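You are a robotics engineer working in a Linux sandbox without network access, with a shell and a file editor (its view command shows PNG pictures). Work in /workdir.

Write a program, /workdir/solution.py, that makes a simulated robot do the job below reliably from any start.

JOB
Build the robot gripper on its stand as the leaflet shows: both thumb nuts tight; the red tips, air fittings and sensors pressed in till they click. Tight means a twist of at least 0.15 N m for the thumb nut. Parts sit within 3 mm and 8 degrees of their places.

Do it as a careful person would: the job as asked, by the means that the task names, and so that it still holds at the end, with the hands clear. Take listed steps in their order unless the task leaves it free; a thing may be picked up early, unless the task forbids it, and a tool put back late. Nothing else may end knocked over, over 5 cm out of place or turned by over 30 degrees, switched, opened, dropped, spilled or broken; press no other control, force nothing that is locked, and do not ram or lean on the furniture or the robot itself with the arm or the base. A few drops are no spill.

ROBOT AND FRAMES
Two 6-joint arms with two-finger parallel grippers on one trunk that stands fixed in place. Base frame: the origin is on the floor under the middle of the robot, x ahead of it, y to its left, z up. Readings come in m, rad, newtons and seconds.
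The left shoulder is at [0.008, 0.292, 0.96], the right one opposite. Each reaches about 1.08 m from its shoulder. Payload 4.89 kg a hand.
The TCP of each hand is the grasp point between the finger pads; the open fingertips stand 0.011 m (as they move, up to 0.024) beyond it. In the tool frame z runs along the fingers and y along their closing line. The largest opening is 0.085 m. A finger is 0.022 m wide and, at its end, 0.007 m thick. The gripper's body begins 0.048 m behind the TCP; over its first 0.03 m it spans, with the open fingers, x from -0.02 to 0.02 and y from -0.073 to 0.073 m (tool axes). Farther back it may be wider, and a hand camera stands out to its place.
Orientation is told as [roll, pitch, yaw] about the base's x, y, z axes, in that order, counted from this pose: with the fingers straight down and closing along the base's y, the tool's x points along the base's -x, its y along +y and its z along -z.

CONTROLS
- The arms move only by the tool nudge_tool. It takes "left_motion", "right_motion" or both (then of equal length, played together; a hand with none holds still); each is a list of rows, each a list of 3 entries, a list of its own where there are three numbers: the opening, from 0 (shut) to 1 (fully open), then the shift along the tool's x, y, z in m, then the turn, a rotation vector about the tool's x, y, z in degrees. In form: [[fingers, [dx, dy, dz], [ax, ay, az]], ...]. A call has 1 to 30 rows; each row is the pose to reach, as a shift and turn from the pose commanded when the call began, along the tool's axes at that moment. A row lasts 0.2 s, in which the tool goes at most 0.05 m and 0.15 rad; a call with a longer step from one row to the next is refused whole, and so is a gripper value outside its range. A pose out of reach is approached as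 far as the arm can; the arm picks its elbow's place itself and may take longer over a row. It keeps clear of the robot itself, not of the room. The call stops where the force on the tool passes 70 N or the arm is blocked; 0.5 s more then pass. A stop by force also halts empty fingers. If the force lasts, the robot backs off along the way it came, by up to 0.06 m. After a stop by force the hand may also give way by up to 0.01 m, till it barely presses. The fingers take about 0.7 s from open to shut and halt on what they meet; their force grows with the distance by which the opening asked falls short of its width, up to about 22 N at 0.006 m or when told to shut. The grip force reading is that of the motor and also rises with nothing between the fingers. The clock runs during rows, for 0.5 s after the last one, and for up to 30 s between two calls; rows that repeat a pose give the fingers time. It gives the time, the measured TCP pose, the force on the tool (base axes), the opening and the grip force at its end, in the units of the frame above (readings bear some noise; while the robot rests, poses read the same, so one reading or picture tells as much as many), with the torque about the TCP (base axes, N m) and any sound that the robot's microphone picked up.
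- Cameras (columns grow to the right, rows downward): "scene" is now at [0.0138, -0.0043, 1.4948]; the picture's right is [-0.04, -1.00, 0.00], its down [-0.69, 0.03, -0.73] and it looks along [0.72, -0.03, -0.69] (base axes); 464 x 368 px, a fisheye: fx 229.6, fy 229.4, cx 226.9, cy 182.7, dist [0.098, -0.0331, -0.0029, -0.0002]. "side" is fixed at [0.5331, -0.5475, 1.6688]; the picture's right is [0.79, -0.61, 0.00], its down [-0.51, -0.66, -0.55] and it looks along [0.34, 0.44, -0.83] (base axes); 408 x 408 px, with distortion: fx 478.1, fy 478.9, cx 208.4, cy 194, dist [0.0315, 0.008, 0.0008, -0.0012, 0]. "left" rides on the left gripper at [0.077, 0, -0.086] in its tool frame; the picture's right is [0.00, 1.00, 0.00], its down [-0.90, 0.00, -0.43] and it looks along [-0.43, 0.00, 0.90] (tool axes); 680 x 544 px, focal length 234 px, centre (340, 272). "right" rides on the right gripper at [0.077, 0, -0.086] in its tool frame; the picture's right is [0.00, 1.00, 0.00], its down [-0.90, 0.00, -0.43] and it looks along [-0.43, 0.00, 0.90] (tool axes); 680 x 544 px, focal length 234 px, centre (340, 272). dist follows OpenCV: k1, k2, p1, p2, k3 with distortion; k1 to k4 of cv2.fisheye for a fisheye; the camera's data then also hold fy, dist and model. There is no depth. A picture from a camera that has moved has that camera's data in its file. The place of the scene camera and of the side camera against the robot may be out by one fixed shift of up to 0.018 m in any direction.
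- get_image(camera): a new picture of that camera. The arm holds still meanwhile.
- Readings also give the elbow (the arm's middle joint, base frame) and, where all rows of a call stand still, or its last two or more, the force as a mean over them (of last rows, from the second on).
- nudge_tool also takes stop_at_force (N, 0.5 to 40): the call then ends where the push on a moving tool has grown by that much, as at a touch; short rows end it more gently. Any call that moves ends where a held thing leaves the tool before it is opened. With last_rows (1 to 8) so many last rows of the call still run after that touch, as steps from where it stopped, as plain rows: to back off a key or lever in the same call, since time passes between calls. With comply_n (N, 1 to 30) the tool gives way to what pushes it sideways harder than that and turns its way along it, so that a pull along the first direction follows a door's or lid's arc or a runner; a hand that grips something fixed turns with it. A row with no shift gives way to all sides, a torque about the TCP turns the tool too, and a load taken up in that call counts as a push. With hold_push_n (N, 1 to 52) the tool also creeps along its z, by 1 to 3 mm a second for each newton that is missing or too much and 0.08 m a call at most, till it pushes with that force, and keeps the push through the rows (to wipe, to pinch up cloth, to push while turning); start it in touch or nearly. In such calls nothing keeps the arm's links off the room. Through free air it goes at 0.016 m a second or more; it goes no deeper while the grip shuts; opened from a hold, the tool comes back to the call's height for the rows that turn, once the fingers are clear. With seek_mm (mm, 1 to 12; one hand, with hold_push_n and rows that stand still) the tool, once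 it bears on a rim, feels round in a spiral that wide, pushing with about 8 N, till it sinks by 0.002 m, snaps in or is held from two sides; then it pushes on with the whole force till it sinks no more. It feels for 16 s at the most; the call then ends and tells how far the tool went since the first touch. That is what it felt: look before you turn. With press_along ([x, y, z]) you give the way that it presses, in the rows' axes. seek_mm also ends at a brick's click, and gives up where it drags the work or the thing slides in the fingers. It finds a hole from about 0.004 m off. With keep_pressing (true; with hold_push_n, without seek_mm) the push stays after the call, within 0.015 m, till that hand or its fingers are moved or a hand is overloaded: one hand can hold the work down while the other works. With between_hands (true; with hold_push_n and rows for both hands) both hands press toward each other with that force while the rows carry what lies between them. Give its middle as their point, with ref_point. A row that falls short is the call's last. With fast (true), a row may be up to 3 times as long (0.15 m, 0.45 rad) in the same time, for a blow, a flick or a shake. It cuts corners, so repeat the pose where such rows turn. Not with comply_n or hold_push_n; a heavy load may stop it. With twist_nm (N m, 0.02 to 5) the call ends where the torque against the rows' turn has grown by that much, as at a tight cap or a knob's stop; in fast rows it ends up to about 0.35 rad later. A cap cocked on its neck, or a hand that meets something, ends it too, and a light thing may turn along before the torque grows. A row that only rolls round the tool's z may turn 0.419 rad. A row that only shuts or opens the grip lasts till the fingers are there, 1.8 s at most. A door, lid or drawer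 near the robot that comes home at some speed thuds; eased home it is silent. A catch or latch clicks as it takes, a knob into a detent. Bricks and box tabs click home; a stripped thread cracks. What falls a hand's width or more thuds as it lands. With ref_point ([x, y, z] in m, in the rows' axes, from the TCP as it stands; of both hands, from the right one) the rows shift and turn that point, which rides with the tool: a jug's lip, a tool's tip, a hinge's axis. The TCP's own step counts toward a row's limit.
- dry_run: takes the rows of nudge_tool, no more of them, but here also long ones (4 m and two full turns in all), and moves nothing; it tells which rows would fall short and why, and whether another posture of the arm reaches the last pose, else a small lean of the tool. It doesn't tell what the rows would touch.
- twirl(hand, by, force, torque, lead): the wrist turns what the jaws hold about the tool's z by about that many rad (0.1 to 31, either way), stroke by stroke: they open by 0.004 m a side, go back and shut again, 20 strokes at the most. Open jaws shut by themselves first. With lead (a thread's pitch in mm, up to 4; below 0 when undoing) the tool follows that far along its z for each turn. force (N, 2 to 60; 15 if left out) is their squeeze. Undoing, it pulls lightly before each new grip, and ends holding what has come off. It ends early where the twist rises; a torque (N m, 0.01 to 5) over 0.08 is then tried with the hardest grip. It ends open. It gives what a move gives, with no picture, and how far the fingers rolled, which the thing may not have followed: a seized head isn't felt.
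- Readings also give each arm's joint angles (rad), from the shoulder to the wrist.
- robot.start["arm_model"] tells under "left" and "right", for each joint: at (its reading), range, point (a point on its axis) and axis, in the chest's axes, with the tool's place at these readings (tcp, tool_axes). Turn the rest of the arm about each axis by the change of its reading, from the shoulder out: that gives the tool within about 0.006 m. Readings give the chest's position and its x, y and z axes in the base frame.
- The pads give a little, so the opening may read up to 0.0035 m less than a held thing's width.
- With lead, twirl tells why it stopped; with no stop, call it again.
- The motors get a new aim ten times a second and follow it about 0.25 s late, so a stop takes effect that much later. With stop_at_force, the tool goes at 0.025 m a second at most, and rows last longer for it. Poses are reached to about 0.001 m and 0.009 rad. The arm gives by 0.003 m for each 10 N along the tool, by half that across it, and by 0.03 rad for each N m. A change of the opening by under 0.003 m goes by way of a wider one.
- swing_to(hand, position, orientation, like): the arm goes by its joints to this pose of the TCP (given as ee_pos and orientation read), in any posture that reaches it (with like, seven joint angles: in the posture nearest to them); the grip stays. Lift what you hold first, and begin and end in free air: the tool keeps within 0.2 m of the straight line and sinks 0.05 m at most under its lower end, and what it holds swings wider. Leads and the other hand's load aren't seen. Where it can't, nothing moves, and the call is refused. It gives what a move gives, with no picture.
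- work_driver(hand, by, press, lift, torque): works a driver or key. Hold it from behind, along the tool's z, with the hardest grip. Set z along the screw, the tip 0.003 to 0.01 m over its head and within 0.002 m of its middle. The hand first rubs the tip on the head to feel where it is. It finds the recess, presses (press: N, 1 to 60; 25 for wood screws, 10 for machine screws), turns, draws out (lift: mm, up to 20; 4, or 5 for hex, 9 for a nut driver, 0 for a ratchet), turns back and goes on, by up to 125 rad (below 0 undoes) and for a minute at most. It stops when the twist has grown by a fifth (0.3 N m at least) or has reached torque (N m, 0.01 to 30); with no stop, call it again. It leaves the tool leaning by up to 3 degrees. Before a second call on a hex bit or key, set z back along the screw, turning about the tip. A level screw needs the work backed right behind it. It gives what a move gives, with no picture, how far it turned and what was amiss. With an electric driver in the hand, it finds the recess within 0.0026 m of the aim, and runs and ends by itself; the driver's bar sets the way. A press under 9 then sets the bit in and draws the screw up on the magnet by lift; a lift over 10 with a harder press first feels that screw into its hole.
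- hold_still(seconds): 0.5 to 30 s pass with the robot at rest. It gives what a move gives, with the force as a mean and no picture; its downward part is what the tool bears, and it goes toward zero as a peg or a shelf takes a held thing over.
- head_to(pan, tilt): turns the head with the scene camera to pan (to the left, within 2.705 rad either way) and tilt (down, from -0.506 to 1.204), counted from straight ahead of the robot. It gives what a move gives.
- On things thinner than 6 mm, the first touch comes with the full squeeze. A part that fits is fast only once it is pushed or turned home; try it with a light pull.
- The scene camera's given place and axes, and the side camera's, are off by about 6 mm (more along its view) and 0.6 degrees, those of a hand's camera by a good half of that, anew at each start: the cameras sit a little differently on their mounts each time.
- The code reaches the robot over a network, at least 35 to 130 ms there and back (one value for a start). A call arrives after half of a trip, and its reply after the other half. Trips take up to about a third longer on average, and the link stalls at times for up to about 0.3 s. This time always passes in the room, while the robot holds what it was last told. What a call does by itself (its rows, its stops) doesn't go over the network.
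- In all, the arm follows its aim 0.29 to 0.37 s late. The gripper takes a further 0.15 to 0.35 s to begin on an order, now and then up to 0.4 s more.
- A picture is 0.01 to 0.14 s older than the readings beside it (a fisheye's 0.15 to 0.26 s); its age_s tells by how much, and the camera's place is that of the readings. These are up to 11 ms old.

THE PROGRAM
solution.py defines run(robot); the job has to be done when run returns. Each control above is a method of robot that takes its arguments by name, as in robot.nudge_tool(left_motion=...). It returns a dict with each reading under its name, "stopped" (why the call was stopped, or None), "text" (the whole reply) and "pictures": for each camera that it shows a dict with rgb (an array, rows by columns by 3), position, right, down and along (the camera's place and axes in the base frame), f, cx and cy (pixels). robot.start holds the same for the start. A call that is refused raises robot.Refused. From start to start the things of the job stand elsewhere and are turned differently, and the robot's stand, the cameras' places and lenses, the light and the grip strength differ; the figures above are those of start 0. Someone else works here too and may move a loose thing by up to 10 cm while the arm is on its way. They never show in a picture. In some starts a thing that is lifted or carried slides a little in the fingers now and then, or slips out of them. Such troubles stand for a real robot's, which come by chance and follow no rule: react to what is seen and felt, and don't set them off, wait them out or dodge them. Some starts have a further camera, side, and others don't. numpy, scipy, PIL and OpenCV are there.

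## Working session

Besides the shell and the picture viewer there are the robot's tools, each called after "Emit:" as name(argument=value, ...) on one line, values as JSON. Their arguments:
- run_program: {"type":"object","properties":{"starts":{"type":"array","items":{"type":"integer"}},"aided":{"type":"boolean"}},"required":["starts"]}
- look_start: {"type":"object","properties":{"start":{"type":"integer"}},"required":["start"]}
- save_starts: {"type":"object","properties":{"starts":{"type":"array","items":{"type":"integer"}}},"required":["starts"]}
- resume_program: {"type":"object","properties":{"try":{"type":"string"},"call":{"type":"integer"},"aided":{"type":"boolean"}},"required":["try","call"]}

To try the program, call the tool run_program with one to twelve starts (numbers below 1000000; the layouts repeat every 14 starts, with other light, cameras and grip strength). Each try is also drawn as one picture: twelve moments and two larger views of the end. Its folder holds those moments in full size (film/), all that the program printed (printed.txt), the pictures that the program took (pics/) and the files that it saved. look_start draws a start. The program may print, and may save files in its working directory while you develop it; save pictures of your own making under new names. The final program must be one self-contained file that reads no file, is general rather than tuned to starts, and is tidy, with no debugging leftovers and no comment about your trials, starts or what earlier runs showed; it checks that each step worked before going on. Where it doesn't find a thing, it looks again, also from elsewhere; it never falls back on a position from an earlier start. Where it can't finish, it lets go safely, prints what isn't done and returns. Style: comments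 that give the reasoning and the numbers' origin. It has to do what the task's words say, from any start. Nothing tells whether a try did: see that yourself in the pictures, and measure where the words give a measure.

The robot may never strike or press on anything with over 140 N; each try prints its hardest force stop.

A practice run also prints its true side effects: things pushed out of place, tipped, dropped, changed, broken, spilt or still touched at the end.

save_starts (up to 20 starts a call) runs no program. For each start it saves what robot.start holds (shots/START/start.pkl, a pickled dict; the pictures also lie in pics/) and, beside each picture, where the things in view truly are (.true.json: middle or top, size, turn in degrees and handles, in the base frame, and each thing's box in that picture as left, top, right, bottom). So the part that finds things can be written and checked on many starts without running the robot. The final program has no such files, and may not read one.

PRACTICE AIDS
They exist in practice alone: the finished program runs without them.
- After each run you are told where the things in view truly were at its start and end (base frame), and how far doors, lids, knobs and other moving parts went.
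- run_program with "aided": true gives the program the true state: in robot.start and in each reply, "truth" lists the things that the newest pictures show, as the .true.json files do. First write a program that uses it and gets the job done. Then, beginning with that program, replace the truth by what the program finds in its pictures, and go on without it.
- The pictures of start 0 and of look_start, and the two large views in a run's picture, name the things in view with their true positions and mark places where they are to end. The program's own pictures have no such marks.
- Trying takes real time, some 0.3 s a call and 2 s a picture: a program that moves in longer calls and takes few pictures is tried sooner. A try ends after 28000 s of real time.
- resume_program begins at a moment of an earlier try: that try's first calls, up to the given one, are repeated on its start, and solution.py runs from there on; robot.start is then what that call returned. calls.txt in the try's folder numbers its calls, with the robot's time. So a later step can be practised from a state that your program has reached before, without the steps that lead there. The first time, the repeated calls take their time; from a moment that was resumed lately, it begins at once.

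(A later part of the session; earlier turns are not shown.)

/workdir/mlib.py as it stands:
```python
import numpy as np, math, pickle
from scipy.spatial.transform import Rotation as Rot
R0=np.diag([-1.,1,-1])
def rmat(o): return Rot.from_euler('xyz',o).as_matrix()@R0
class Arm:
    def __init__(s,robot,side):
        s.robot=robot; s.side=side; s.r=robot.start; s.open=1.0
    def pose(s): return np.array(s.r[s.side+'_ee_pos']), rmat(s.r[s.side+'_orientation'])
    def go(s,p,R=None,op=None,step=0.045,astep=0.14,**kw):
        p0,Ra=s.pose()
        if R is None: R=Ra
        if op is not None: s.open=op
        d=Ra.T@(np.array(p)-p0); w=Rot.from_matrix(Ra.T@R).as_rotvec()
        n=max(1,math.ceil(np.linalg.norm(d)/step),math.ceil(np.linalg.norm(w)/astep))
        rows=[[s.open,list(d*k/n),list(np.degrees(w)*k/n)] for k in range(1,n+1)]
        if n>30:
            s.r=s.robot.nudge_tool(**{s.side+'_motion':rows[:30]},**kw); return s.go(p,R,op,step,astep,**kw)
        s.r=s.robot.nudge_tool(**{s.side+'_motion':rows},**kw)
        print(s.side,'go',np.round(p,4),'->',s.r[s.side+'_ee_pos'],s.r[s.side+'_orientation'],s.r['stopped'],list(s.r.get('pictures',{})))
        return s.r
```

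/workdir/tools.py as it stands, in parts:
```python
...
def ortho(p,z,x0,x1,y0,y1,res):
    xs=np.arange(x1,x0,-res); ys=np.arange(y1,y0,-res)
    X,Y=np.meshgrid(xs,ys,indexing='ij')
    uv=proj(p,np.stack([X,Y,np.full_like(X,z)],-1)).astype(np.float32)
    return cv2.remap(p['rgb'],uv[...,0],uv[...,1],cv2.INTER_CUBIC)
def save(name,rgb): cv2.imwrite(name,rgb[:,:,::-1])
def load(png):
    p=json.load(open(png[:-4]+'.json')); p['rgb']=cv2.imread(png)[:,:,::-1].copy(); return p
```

View /workdir/v/b.png

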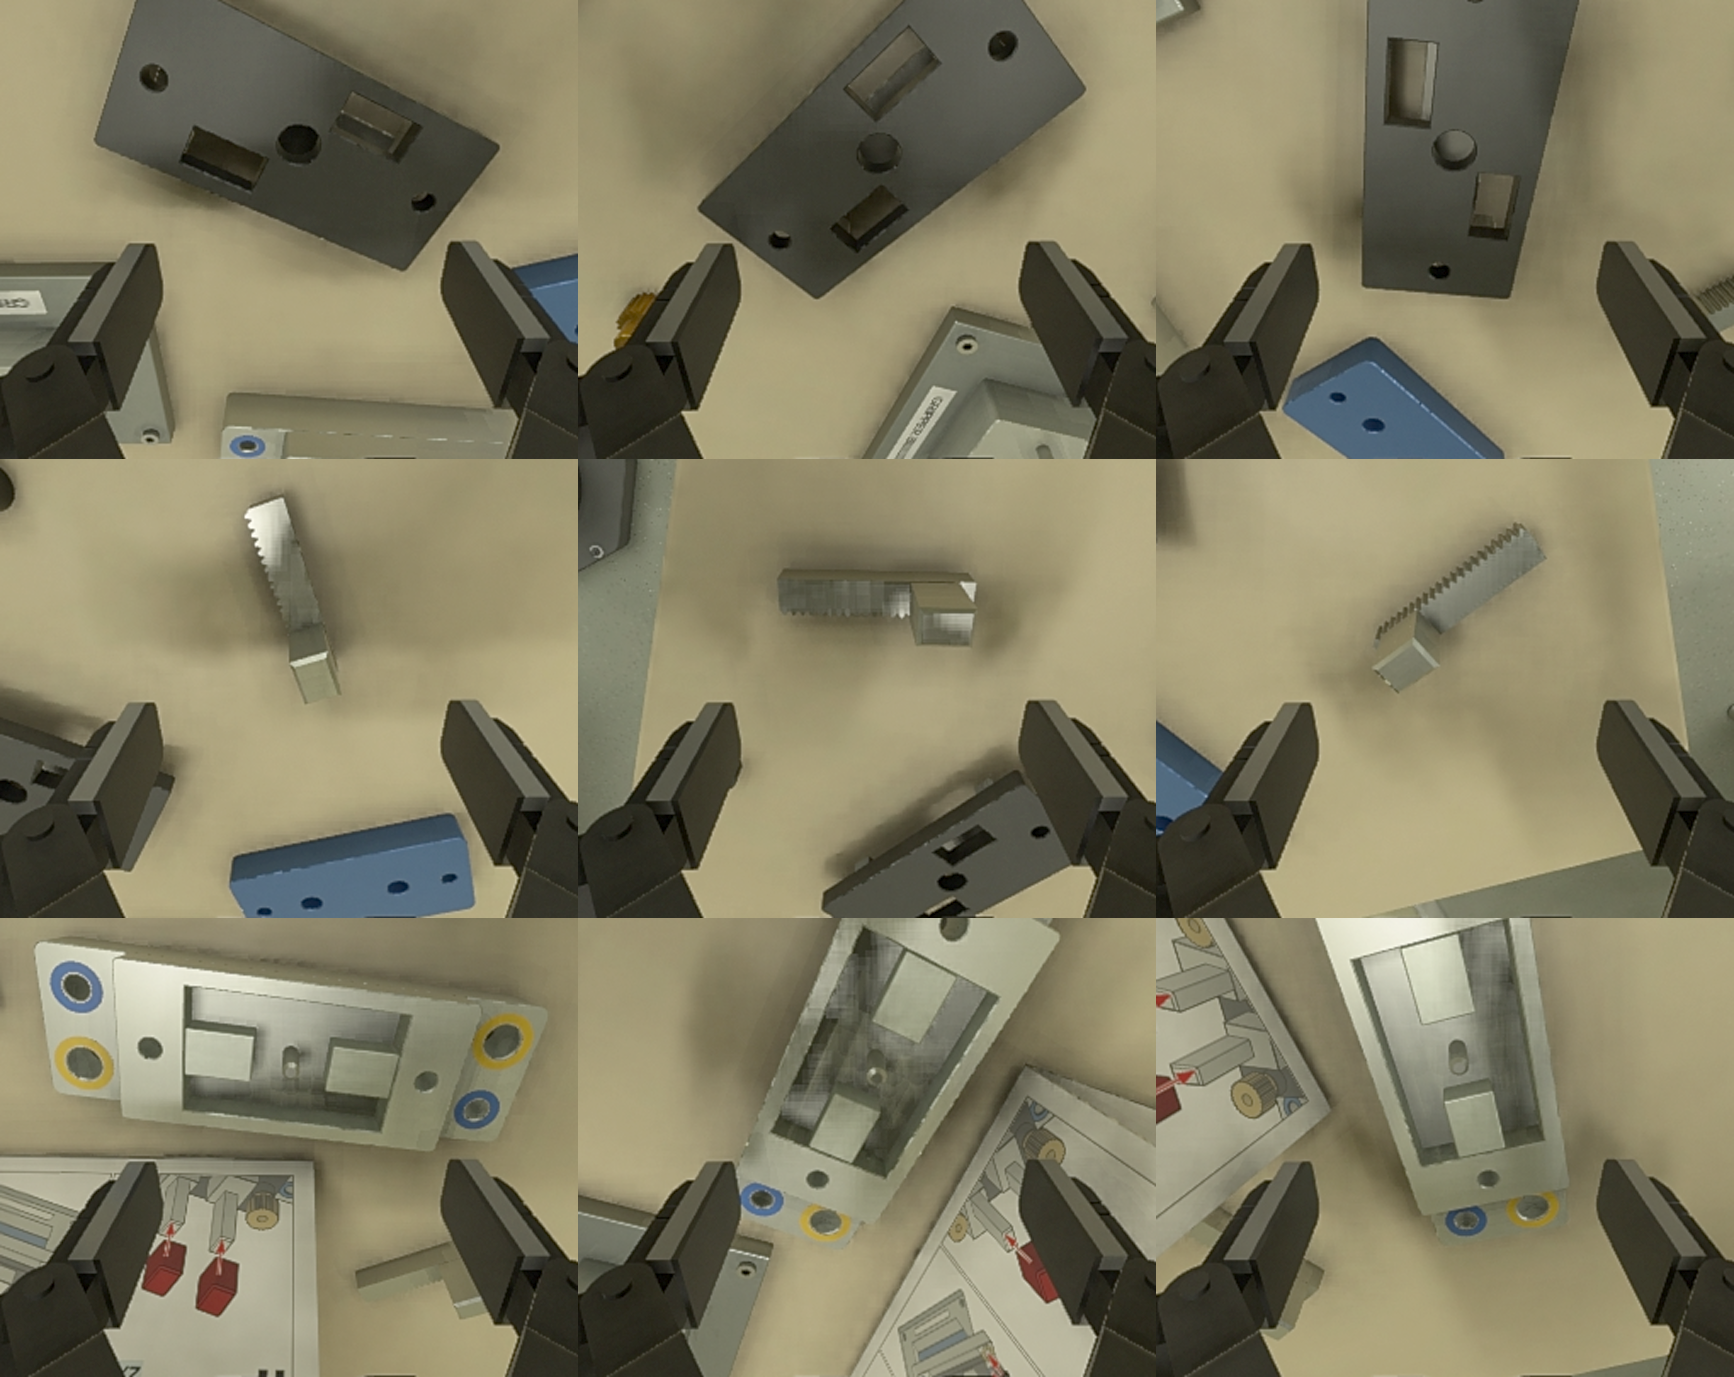

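```bash
cd /workdir; cat > c1.py <<'E'
from tools import *
from scipy.optimize import least_squares
from scipy.spatial.transform import Rotation as Rot
log=pickle.load(open('runs/005_start0/log.pkl','rb'))
R0=np.diag([-1.,1,-1])
for p in log[:7]+log[21:24]:
    R=Rot.from_euler('xyz',p['ori']).as_matrix()@R0
    C=np.stack([p['right'],p['down'],p['along']],1)
    print(np.round(R.T@(p['position']-np.array(p['tcp'])),4), np.round(Rot.from_matrix(R.T@C).as_rotvec(),4), p['f'],p['cx'],p['cy'])
ims=[ortho(log[i],0.748,0.765,0.905,-0.145,0.055,0.0003) for i in (0,1,3,4,5,6)]
save('v/a.png',np.vstack([np.hstack(ims[:3]),np.hstack(ims[3:])]))
E
python3 c1.py
```

```text
[ 0.077  -0.0006 -0.0865] [-0.3481 -0.3517  1.5429] 234.2 340.0 272.0
[ 0.0777  0.0002 -0.0865] [-0.3445 -0.349   1.5428] 234.2 340.0 272.0
[ 0.0772  0.0007 -0.0865] [-0.3471 -0.3466  1.5434] 234.2 340.0 272.0
[ 0.0764  0.0006 -0.0866] [-0.3486 -0.347   1.5443] 234.2 340.0 272.0
[ 0.0778  0.0003 -0.0865] [-0.346  -0.3486  1.5444] 234.2 340.0 272.0
[ 0.0763 -0.0006 -0.0864] [-0.3511 -0.3507  1.5442] 234.2 340.0 272.0
[ 0.0761 -0.0003 -0.0863] [-0.3517 -0.3494  1.5422] 234.2 340.0 272.0
[ 0.0769  0.     -0.0857] [-0.3487 -0.3525  1.5425] 234.2 340.0 272.0
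[ 0.0766  0.0002 -0.086 ] [-0.3495 -0.3508  1.5422] 234.2 340.0 272.0
[ 0.0767 -0.0003 -0.0858] [-0.3459 -0.3495  1.543 ] 234.2 340.0 272.0
```

View /workdir/v/a.png

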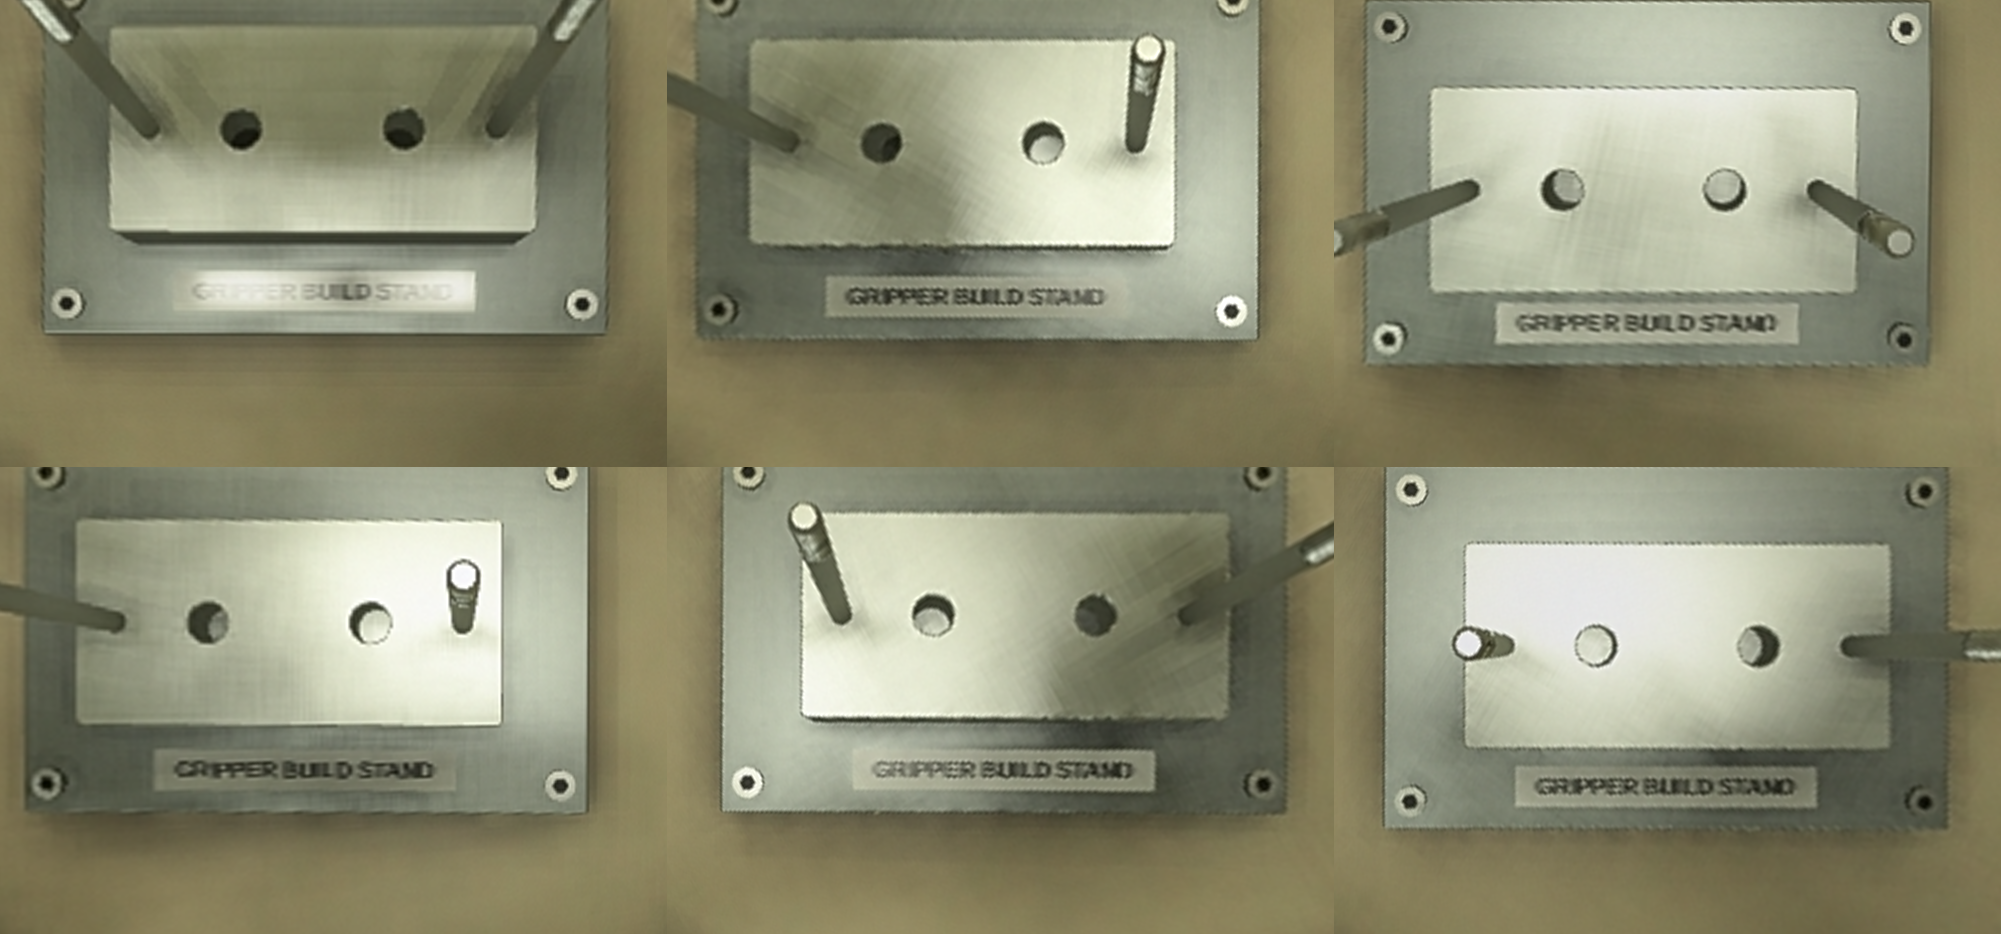

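```bash
cd /workdir; cat > vis0.py <<'E'
import math, numpy as np, cv2, pickle
from scipy.spatial.transform import Rotation as Rot
MM=1e-3
def frame(R=np.eye(3),p=(0,0,0)):
    T=np.eye(4); T[:3,:3]=R; T[:3,3]=p; return T
def spin(w): return cv2.Rodrigues(np.asarray(w,float))[0]
def flat(x,y,z,yaw=0.): return frame(spin([0,0,yaw]),(x,y,z))
def twist(v): return frame(spin(v[3:6]),v[:3])
def apply(T,X): return X@T[:3,:3].T+T[:3,3]
inv=np.linalg.inv
def rect(x0,x1,y0,y1): return np.array([[x0,y0],[x1,y0],[x1,y1],[x0,y1]],float)
def ngon(x,y,r,n):
    a=np.arange(n)*2*np.pi/n; return np.stack([x+r*np.cos(a),y+r*np.sin(a)],1)
class Shape:
    def __init__(s,step=1.5):
        s.step=step; s.P=np.zeros((0,3)); s.T=np.zeros((0,3)); s.planes=[]; s.rounds=[]; s.fix=None
    def line(s,a,b,n=None):
        a=np.array(a,float); b=np.array(b,float); L=np.linalg.norm(b-a)
        n=n or max(1,int(L/s.step)); k=(np.arange(n)+.5)/n
        s.P=np.vstack([s.P,(a+k[:,None]*(b-a))*MM]); s.T=np.vstack([s.T,np.tile((b-a)/L,(n,1))]); return s
    def loop(s,poly,z):
        for a,b in zip(poly,np.roll(poly,-1,0)): s.line([*a,z],[*b,z])
        return s
    def ring(s,x,y,d,z):
        n=max(16,int(np.pi*d/s.step)); a=np.arange(n)*2*np.pi/n
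        s.P=np.vstack([s.P,np.stack([x+d/2*np.cos(a),y+d/2*np.sin(a),0*a+z],1)*MM]); s.T=np.vstack([s.T,np.stack([-np.sin(a),np.cos(a),0*a],1)]); return s
    def solid(s,poly,z0,z1):
        e=np.roll(poly,-1,0)-poly; n=np.stack([e[:,1],-e[:,0],0*e[:,0]],1); n/=np.linalg.norm(n,axis=1)[:,None]
        pl=np.vstack([np.c_[n,(n[:,:2]*poly).sum(1)],[0,0,1,z1],[0,0,-1,-z0]]); pl[:,3]=(pl[:,3]-.25)*MM
        s.planes.append(pl); return s
    def box(s,x0,x1,y0,y1,z0,z1,foot=True):
        poly=rect(x0,x1,y0,y1); s.solid(poly,z0,z1).loop(poly,z1)
        if foot:
            s.loop(poly,z0)
            for a in poly: s.line([*a,z0],[*a,z1])
        return s
    def rod(s,x,y,d,z0,z1,foot=True):
        s.solid(ngon(x,y,d/2,12),z0,z1).ring(x,y,d,z1); s.rounds.append((x,y,d/2,z0,z1))
        if foot: s.ring(x,y,d,z0)
        return s
    def hidden(s,P,eye):
        h=np.zeros(len(P),bool)
        for pl in s.planes:
            a=P@pl[:,:3].T-pl[:,3]; b=pl[:,:3]@eye-pl[:,3]
            with np.errstate(divide='ignore',invalid='ignore'): t=a/(a-b)
            h|=~((a>0)&(b>0)).any(1)&(np.where((a>0)&(b<=0),t,0).max(1)<np.where((a<=0)&(b>0),t,1).min(1))
        return h
    def all_edges(s,eye):
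        P=[s.P];T=[s.T]
        for x,y,r,z0,z1 in s.rounds:
            d=eye[:2]/MM-[x,y]; L=np.hypot(*d); n=max(1,int((z1-z0)/s.step)); z=z0+(z1-z0)*(np.arange(n)+.5)/n
            for sg in (-1,1):
                a=math.atan2(d[1],d[0])+sg*math.acos(min(1,r/L))
                P.append(np.stack([0*z+x+r*np.cos(a),0*z+y+r*np.sin(a),z],1)*MM); T.append(np.tile([0,0,1.],(n,1)))
        return np.vstack(P),np.vstack(T)
    def edges(s,eye):
        P,T=s.all_edges(eye); k=~s.hidden(P,eye); return P[k],T[k]
class View:
    def __init__(s,p,cal=None):
        s.rgb=p['rgb']; s.f=p['f']; s.c=np.array([p['cx'],p['cy']]); s.cal=np.zeros(7) if cal is None else cal
        R=np.stack([p['right'],p['down'],p['along']],1); s.told=frame(Rot.from_matrix(R).as_matrix(),p['position'])
        s.img=cv2.GaussianBlur(np.sqrt(s.rgb.astype(np.float32)+4),(0,0),.6)
        s.mask=np.ones(s.rgb.shape[:2],bool); s.mask[440:]=False; s.mask[315:,:265]=False; s.mask[315:,415:]=False
    def pose(s,cal=None): return s.told@twist(s.cal if cal is None else cal)
    def project(s,X,cal=None):
        cal=s.cal if cal is None else cal
        C=s.pose(cal); c=(X-C[:3,3])@C[:3,:3]
        return c[...,:2]/np.maximum(c[...,2:],1e-3)*s.f*(1+cal[6])+s.c-.5
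    def ok(s,uv):
        u,v=np.round(uv).astype(int).T; k=(u>3)&(u<676)&(v>3)&(v<540); k[k]=s.mask[v[k],u[k]]; return k
    def normals(s,X,T):
        uv=s.project(X); t=s.project(X+T*1e-4)-uv; t/=np.linalg.norm(t,axis=1)[:,None]+1e-12
        return uv,np.stack([-t[:,1],t[:,0]],1)
    def seek(s,uv,n,reach):
        o=np.arange(-reach-1,reach+1.01,.5); t=np.stack([n[:,1],-n[:,0]],1); prof=0
        for k in (-1,0,1):
            q=(uv[:,None]+o[None,:,None]*n[:,None]+k*t[:,None]).astype(np.float32)
            prof=prof+cv2.remap(s.img,q[...,0],q[...,1],cv2.INTER_LINEAR)/3
        g=np.linalg.norm(prof[:,2:]-prof[:,:-2],axis=2); o=o[1:-1]
        pk=(g[:,1:-1]>=g[:,:-2])&(g[:,1:-1]>=g[:,2:])
        sc=np.where(pk,g[:,1:-1]/(g[:,1:-1]+.6),0)*np.exp(-.5*(o[1:-1]/reach)**2)
        i=sc.argmax(1)+1; r=np.arange(len(i)); a,b,c=g[r,i-1],g[r,i],g[r,i+1]
        off=o[i]+.25*(a-c)/np.minimum(a-2*b+c,-1e-6)
        return off,np.where(sc.max(1)>0,b**2/(b**2+.3**2),0)
def solve(build,x0,prior,views,reaches,verbose=False):
    """build(x)->(list of (shape,T,viewidx), cal or None); free shape dims allowed."""
    x=np.array(x0,float); x0=x.copy(); prior=np.array(prior,float)
    for reach in reaches:
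        items,cal=build(x); M=[]
        for j,(sh,T,idx) in enumerate(items):
            for i in idx:
                v=views[i]
                if cal is not None: v.cal=cal
                eye=apply(inv(T),v.pose()[:3,3]); P,Tn=sh.all_edges(eye); k=~sh.hidden(P,eye)
                uv,n=v.normals(apply(T,P),Tn@T[:3,:3].T); k&=v.ok(uv)
                if not k.any(): continue
                off,w=v.seek(uv[k],n[k],reach); M.append((j,v,eye,k,uv[k]+off[:,None]*n[k],n[k],w,len(P)))
        def res(x):
            items,cal=build(x); out=[]
            for j,v,eye,k,q,n,w,N in M:
                P=items[j][0].all_edges(eye)[0]
                if len(P)!=N: return None
                out.append(((v.project(apply(items[j][1],P[k]),cal)-q)*n).sum(1))
            return np.concatenate(out)
        w0=np.concatenate([m[6] for m in M]); r=res(x); J=[]
        for i in range(len(x)):
            for sg in (1,-1):
                d=np.zeros(len(x)); d[i]=sg*prior[i]*1e-4; r2=res(x+d)
                if r2 is not None: break
            J.append((r2-r)/d[i] if r2 is not None else 0*r)
        J=np.array(J).T; dx=np.zeros(len(x))
        for it in range(8):
            e=r+J@dx; w=w0/(1+(e/max(.4,reach/4))**2)
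            H=J.T@(w[:,None]*J)+np.diag(1/prior**2)
            dx=np.linalg.solve(H,-J.T@(w*r)-(x-x0)/prior**2)
        x=x+dx; e=r+J@dx
        if verbose: print(reach,len(r),'medabs',np.round(np.median(np.abs(e[w0>.5])),3),'inl',np.round((w0*(np.abs(e)<.7)).mean(),2))
    return x,np.sqrt(np.diag(inv(H)))
def draw(v,items,scale=3,half=None):
    pts=[]
    for sh,T in items:
        P,_=sh.edges(apply(inv(T),v.pose()[:3,3])); pts.append(v.project(apply(T,P)))
    pts=np.vstack(pts); c=(pts.min(0)+pts.max(0))/2; half=half or int((pts.max(0)-pts.min(0)).max()/2+8)
    scale=scale if scale<20 else scale/(2*half)
    A=np.array([[scale,0,scale*(half-c[0])],[0,scale,scale*(half-c[1])]]); n=int(round(2*half*scale))
    im=cv2.warpAffine((255*(v.rgb/255.)**.7).astype(np.uint8),A,(n,n),flags=cv2.INTER_CUBIC)
    for q in pts@A[:,:2].T+A[:,2]: cv2.circle(im,(int(q[0]*16),int(q[1]*16)),14,(255,0,255),-1,cv2.LINE_AA,4)
    return im
def sheet(name,ims,cols):
    ims=list(ims)+[ims[0]*0]*(-len(ims)%cols)
    cv2.imwrite(name,np.vstack([np.hstack(ims[i:i+cols]) for i in range(0,len(ims),cols)])[:,:,::-1])
E
cat > c2.py <<'E'
from vis0 import *
import sys
log=pickle.load(open('runs/005_start0/log.pkl','rb'))
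V=[View(p) for p in log[:7]]
if len(sys.argv)>1:
    for v,p in zip(V,log):
        R=Rot.from_euler('xyz',p['ori']).as_matrix()@np.diag([-1.,1,-1])
        v.told=frame(R,p['tcp'])@frame(spin([-0.3487,-0.3505,1.5428]),[0.077,0,-0.086])
def stand(d):
    bx,by,bz,sx,sy,sz,sd,kx,ky,kz,hx,hd,tx,td,tz=d
    s=Shape(2.3).box(-bx,bx,-by,by,0,bz,foot=False).box(-kx,kx,-ky,ky,bz,kz,foot=False)
    for a in (-1,1):
        s.ring(a*hx,0,hd,kz).rod(a*tx,0,td,kz,tz,foot=False)
        for b in (-1,1): s.ring(a*sx,b*sy,sd,sz).ring(a*sx,b*sy,4.2,sz)
    return s
d0=[85,55,8,77,47,11,9.5,58,28,26,22,11,46,6,100]
def build(x): return [(stand(x[11:]),flat(*x[:4]),range(len(V)))],x[4:11]
x0=np.r_[0.8495,-0.0455,0.74,-np.pi/2,np.zeros(7),d0]
pr=np.r_[.01,.01,1e-5,.05,[.005]*3,[.01]*3,.005,[3]*15]
x,sd=solve(build,x0,pr,V,[10,8,6,5,4,4,3,3,2,2,2],True)
np.set_printoptions(suppress=True,precision=4,linewidth=150)
print(x[:11],'\n',sd[:11],'\n',x[11:].round(2),'\n',sd[11:].round(2))
it=build(x)[0][0]
sheet('v/a.png',[draw(v,[it[:2]],600) for v in V[:6]],3)
E
python3 c2.py x; python3 c2.py
```

```text
10 4881 medabs 2.597 inl 0.15
8 4709 medabs 1.33 inl 0.27
6 3883 medabs 0.604 inl 0.48
5 3733 medabs 0.323 inl 0.67
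4 3710 medabs 0.259 inl 0.72
4 3696 medabs 0.253 inl 0.72
3 3696 medabs 0.233 inl 0.73
3 3696 medabs 0.239 inl 0.73
2 3696 medabs 0.221 inl 0.74
2 3696 medabs 0.222 inl 0.74
2 3696 medabs 0.219 inl 0.75
[ 0.8548 -0.04    0.74   -1.5722  0.     -0.0004 -0.0053  0.0102  0.0043  0.0007  0.0005] 
 [0.0003 0.0002 0.     0.0093 0.0004 0.0009 0.0027 0.0012 0.004  0.0084 0.0027] 
 [83.73 54.02 13.52 77.   47.   11.    9.5  56.83 27.29 34.28 21.71 11.12 53.15  0.09 84.15] 
 [1.17 0.76 1.8  3.   3.   3.   3.   0.8  0.38 1.69 0.32 0.2  0.76 0.09 1.66]
10 4882 medabs 2.23 inl 0.19
8 3864 medabs 0.666 inl 0.48
6 3703 medabs 0.25 inl 0.76
5 4682 medabs 0.267 inl 0.75
4 3853 medabs 0.195 inl 0.86
4 4735 medabs 0.215 inl 0.84
3 4793 medabs 0.192 inl 0.86
3 4793 medabs 0.186 inl 0.86
2 4793 medabs 0.175 inl 0.88
2 4793 medabs 0.176 inl 0.87
2 4793 medabs 0.177 inl 0.87
[ 0.8553 -0.041   0.74   -1.5736 -0.0004 -0.0024 -0.0089  0.0011  0.0053  0.0027 -0.0007] 
 [0.0002 0.0002 0.     0.0089 0.0004 0.0007 0.0022 0.0008 0.0039 0.0081 0.002 ] 
 [86.77 55.89  9.47 78.32 47.39 12.84  8.95 59.12 28.34 30.45 22.56 11.55 48.2   5.92 91.11] 
 [0.88 0.57 1.52 0.8  0.49 1.51 0.13 0.6  0.29 1.46 0.25 0.18 0.49 0.08 1.48]
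```

View /workdir/v/a.png

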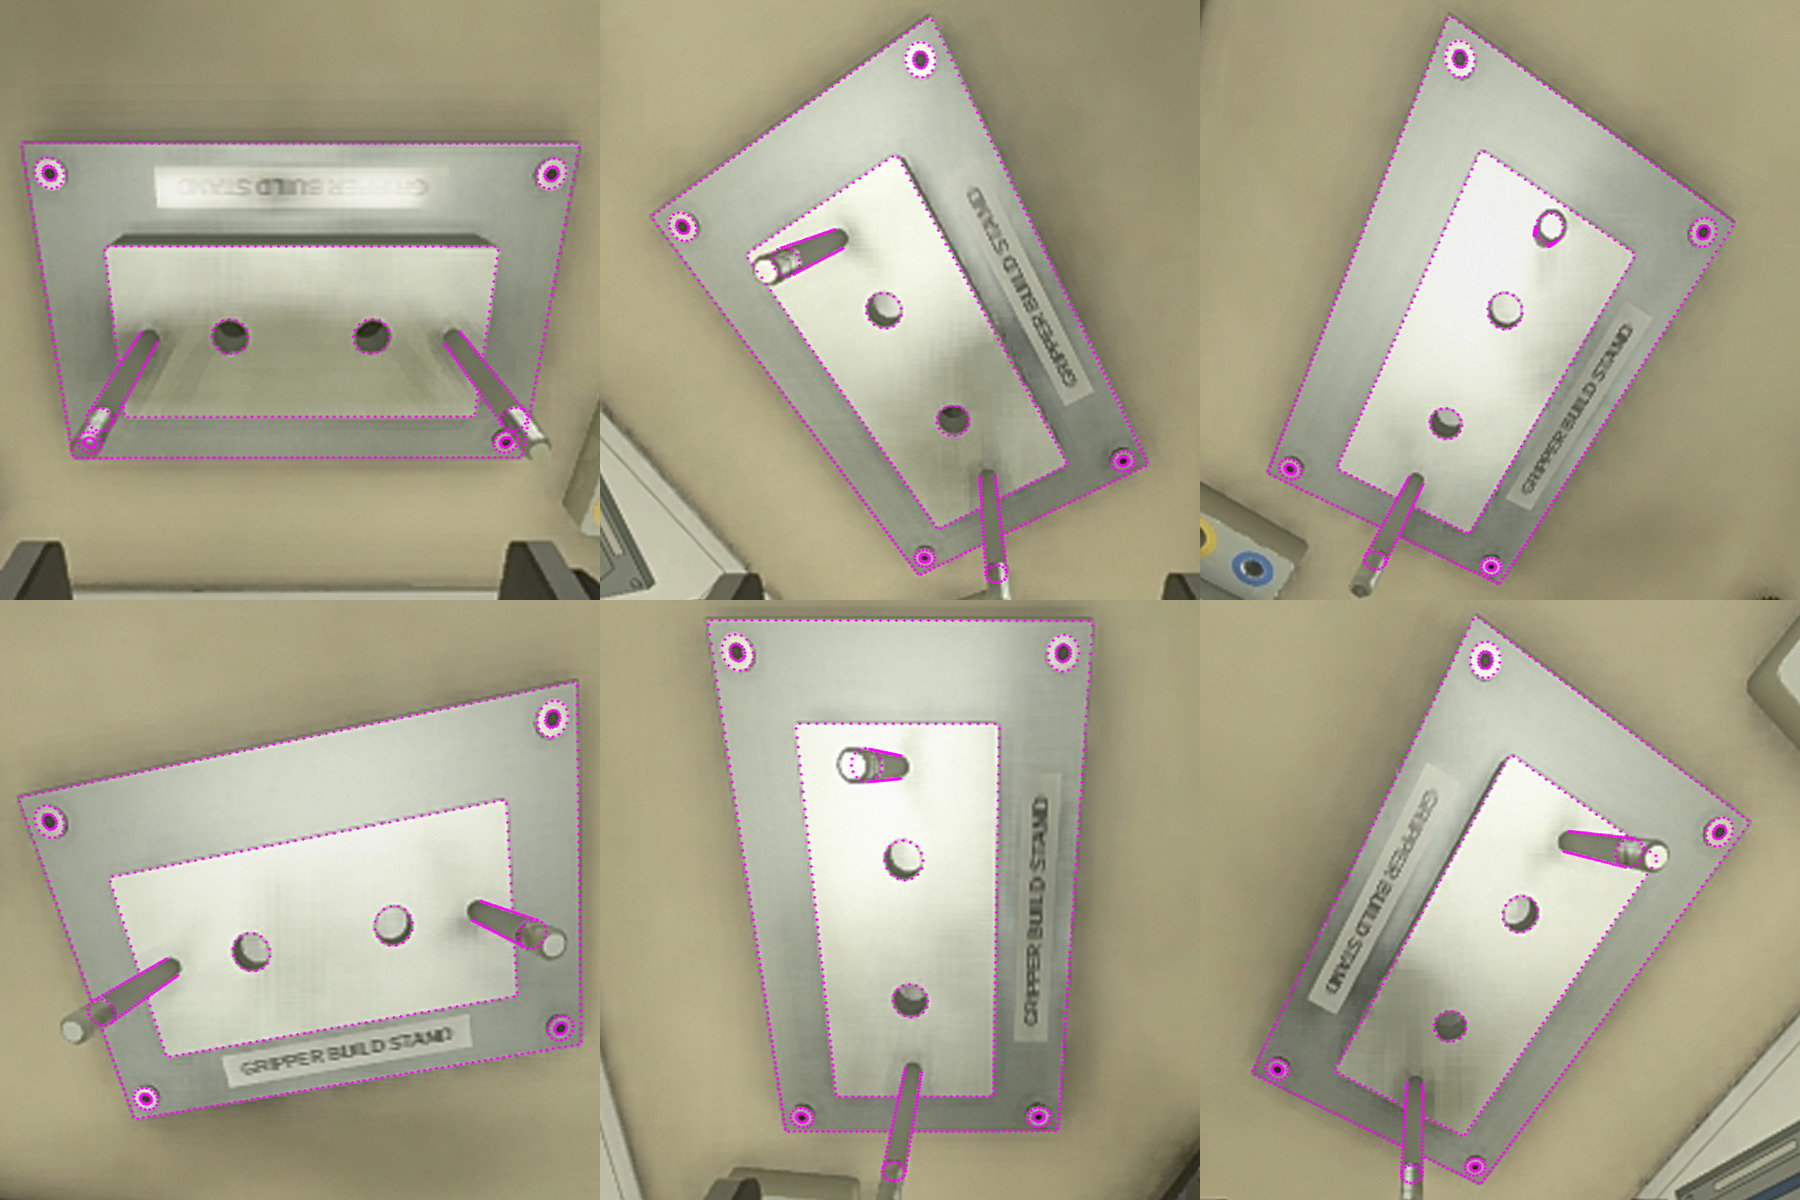

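```bash
cd /workdir; cat > e3.py <<'E'
def run(robot):
    R=Arm(robot,'right'); L=Arm(robot,'left')
    log=[]; st=[]
    def pic(A,tag):
        r=robot.get_image(camera=A.side); p=r['pictures'][A.side]
        p=dict(p); p['tag']=tag; p['side']=A.side; p['tcp']=A.r[A.side+'_ee_pos']; p['ori']=A.r[A.side+'_orientation']; p['q']=A.r[A.side+'_joint angles']; log.append(p)
    L.go([0.55,0.4,1.1],rmat([0,0,0]))
    S=np.array([0.855,-0.041,0.76])
    R.go([0.8,-0.045,0.90],rmat([0,0,0]))
    for ax in (0,1,2,5):
        for sg in [1]*12+[-1]*12:
            d=[0.]*6; d[ax]=sg*(0.00025 if ax<3 else 0.1)
            R.r=robot.nudge_tool(right_motion=[[1,d[:3],d[3:]]]); st.append((d,R.r['right_ee_pos'],R.r['right_orientation'],R.r['right_joint angles']))
    for yaw,tilt,dist,off in [(0,0,.2,0),(0,0,.3,.1),(0,25,.25,-.08),(0,-25,.25,0),(70,-20,.22,0),(90,0,.2,.05),(90,15,.3,0),(160,20,.22,0),(80,0,.25,-.08),(0,0,.25,.06),(-70,0,.2,0),(-90,15,.25,0),(-140,10,.25,0),(-60,-10,.3,0)]:
        Rm=Rot.from_euler('yz',[tilt,yaw],degrees=True).as_matrix()@R0
        look=Rm@np.array([-0.3,0,0.954])
        cam=S-look*dist+Rm[:,1]*off
        R.go(cam-Rm@np.array([0.077,0,-0.086]),Rm); R.r=robot.hold_still(seconds=0.5); pic(R,'stand')
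    R.go([0.8,-0.1,0.92],rmat([0,0,0]),op=0)
    for x,y,z in [(0.855,-0.041,0.79),(0.82,-0.041+0.068,0.77),(0.76,-0.041,0.765),(0.855,-0.041-0.047,0.87)]:
        R.go([x,y,0.9],rmat([0,0,0])); R.go([x,y,z+0.015]); R.go([x,y,z+0.015]); R.go([x,y,z-0.03],stop_at_force=3,step=0.005); print(R.r['right_wrist_force'],R.r['right_width']); R.go([x,y,0.9])
    for op in (0,0.12,0.25,0.5,0.75,1):
        R.go([0.7,-0.08,0.83],op=op); R.r=robot.hold_still(seconds=1.5); pic(R,'open%.4f'%R.r['right_width'])
    pickle.dump((log,st),open('log.pkl','wb'))
E
cat mlib.py e3.py > solution.py
```

```text
(no output)
```

Emit:
run_program(starts=[0])

```text
start 0: the program ran to its end; ended at 189 s after 179 calls; force stops 1, the hardest at 70 N; side effects: none; picture: runs/006_start0/film.png
truly, at the start (base frame, m): adapter plate middle [0.82, 0.253, 0.747], turned -74.0 degrees; gripper housing middle [0.921, 0.159, 0.758], turned -96.0 degrees; pinion middle [0.676, -0.001, 0.75], turned -23.0 degrees; cover plate middle [0.741, 0.11, 0.756], turned -117.0 degrees; short dowel middle [0.832, -0.317, 0.754], turned -128.0 degrees; toothed rack middle [0.663, 0.224, 0.757], turned 18.0 degrees; spacer collar middle [0.628, 0.126, 0.744], turned -130.0 degrees; gripper finger middle [1.032, -0.334, 0.77], turned -23.0 degrees; short dowel middle [0.802, -0.294, 0.754], turned -35.0 degrees; toothed rack middle [1.046, 0.228, 0.757], turned 116.0 degrees; spacer collar middle [0.693, -0.153, 0.744], turned -48.0 degrees; gripper finger middle [1.076, -0.396, 0.77], turned -78.0 degrees; thumb nut middle [0.695, -0.267, 0.749], turned 68.0 degrees; finger tip middle [0.768, -0.403, 0.751], turned 134.0 degrees; air fitting middle [0.754, -0.158, 0.759],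 turned 172.0 degrees; jaw sensor middle [0.861, -0.411, 0.764], turned -87.0 degrees
truly, at the end (base frame, m): adapter plate middle [0.82, 0.253, 0.747], turned -74.0 degrees; gripper housing middle [0.921, 0.159, 0.758], turned -96.0 degrees; pinion middle [0.676, -0.001, 0.75], turned -23.0 degrees; cover plate middle [0.741, 0.11, 0.756], turned -117.0 degrees; short dowel middle [0.832, -0.317, 0.754], turned -128.0 degrees; toothed rack middle [0.663, 0.224, 0.757], turned 18.0 degrees; spacer collar middle [0.628, 0.126, 0.744], turned -130.0 degrees; gripper finger middle [1.032, -0.334, 0.77], turned -23.0 degrees; short dowel middle [0.802, -0.294, 0.754], turned -35.0 degrees; toothed rack middle [1.046, 0.228, 0.757], turned 116.0 degrees; spacer collar middle [0.693, -0.153, 0.744], turned -48.0 degrees; gripper finger middle [1.076, -0.396, 0.77], turned -78.0 degrees; thumb nut middle [0.695, -0.267, 0.749], turned 68.0 degrees; finger tip middle [0.768, -0.403, 0.751], turned 134.0 degrees; air fitting middle [0.754, -0.158, 0.759], turned 172.0 degrees; jaw sensor middle [0.861, -0.411, 0.764], turned -87.0 degrees
[]
right go [0.82  0.027 0.785] -> [0.8207, 0.0282, 0.7884] [0.0, 0.004, 0.004] stopped in row 3 (right hand): the force on the tool passed its limit at 70 N (the readings are from after the stop); the commanded pose is now the measured one []
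right go [0.82  0.027 0.785] -> [0.8198, 0.0266, 0.7878] [0.0, 0.0, 0.005] None []
right go [0.82  0.027 0.74 ] -> [0.8196, 0.0267, 0.7878] [-0.002, 0.004, 0.005] stopped in row 2 (right hand): the force on the tool changed by as much as was asked; the commanded pose now lies on the row's line, as far along as the tool got []
[-0.3, 0.2, 1.0] 0.0002
right go [0.82  0.027 0.9  ] -> [0.8188, 0.0266, 0.8984] [-0.002, 0.004, 0.003] None []
right go [ 0.76  -0.041  0.9  ] -> [0.7588, -0.0413, 0.9011] [0.0, -0.007, 0.003] None []
right go [ 0.76  -0.041  0.78 ] -> [0.7626, -0.041, 0.7808] [-0.003, -0.004, 0.003] None []
right go [ 0.76  -0.041  0.78 ] -> [0.7598, -0.0408, 0.7795] [-0.003, -0.004, 0.003] None []
right go [ 0.76  -0.041  0.735] -> [0.7587, -0.0408, 0.7641] [-0.003, -0.004, 0.003] stopped in row 5 (right hand): the force on the tool changed by as much as was asked; the commanded pose now lies on the row's line, as far along as the tool got []
[0.1, -0.1, 1.7] 0.0002
right go [ 0.76  -0.041  0.9  ] -> [0.7612, -0.0399, 0.9] [-0.003, -0.004, 0.003] None []
right go [ 0.855 -0.088  0.9  ] -> [0.8567, -0.0897, 0.9] [0.007, 0.0, -0.005] None []
right go [ 0.855 -0.088  0.885] -> [0.8544, -0.0876, 0.8847] [0.005, -0.002, -0.006] None []
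right go [ 0.855 -0.088  0.885] -> [0.8545, -0.0887, 0.8843] [0.005, -0.002, -0.006] None []
right go [ 0.855 -0.088  0.84 ] -> [0.8545, -0.0876, 0.8676] [0.005, -0.002, -0.006] stopped in row 6 (right hand): the force on the tool changed by as much as was asked; the commanded pose now lies on the row's line, as far along as the tool got []
[-0.6, -0.4, 1.5] 0.0002
right go [ 0.855 -0.088  0.9  ] -> [0.8532, -0.0886, 0.8993] [0.005, -0.002, -0.006] None []
right go [ 0.7  -0.08  0.83] -> [0.7017, -0.0813, 0.8299] [0.005, -0.005, -0.005] None []
right go [ 0.7  -0.08  0.83] -> [0.6994, -0.0806, 0.8309] [0.005, -0.002, -0.005] None []
right go [ 0.7  -0.08  0.83] -> [0.6996, -0.0804, 0.83] [0.005, -0.002, -0.005] None []
right go [ 0.7  -0.08  0.83] -> [0.6997, -0.0795, 0.8299] [0.005, -0.002, -0.005] None []
right go [ 0.7  -0.08  0.83] -> [0.7006, -0.0794, 0.83] [0.005, -0.002, -0.005] None []
right go [ 0.7  -0.08  0.83] -> [0.6995, -0.0801, 0.8301] [0.005, -0.002, -0.005] None []
```

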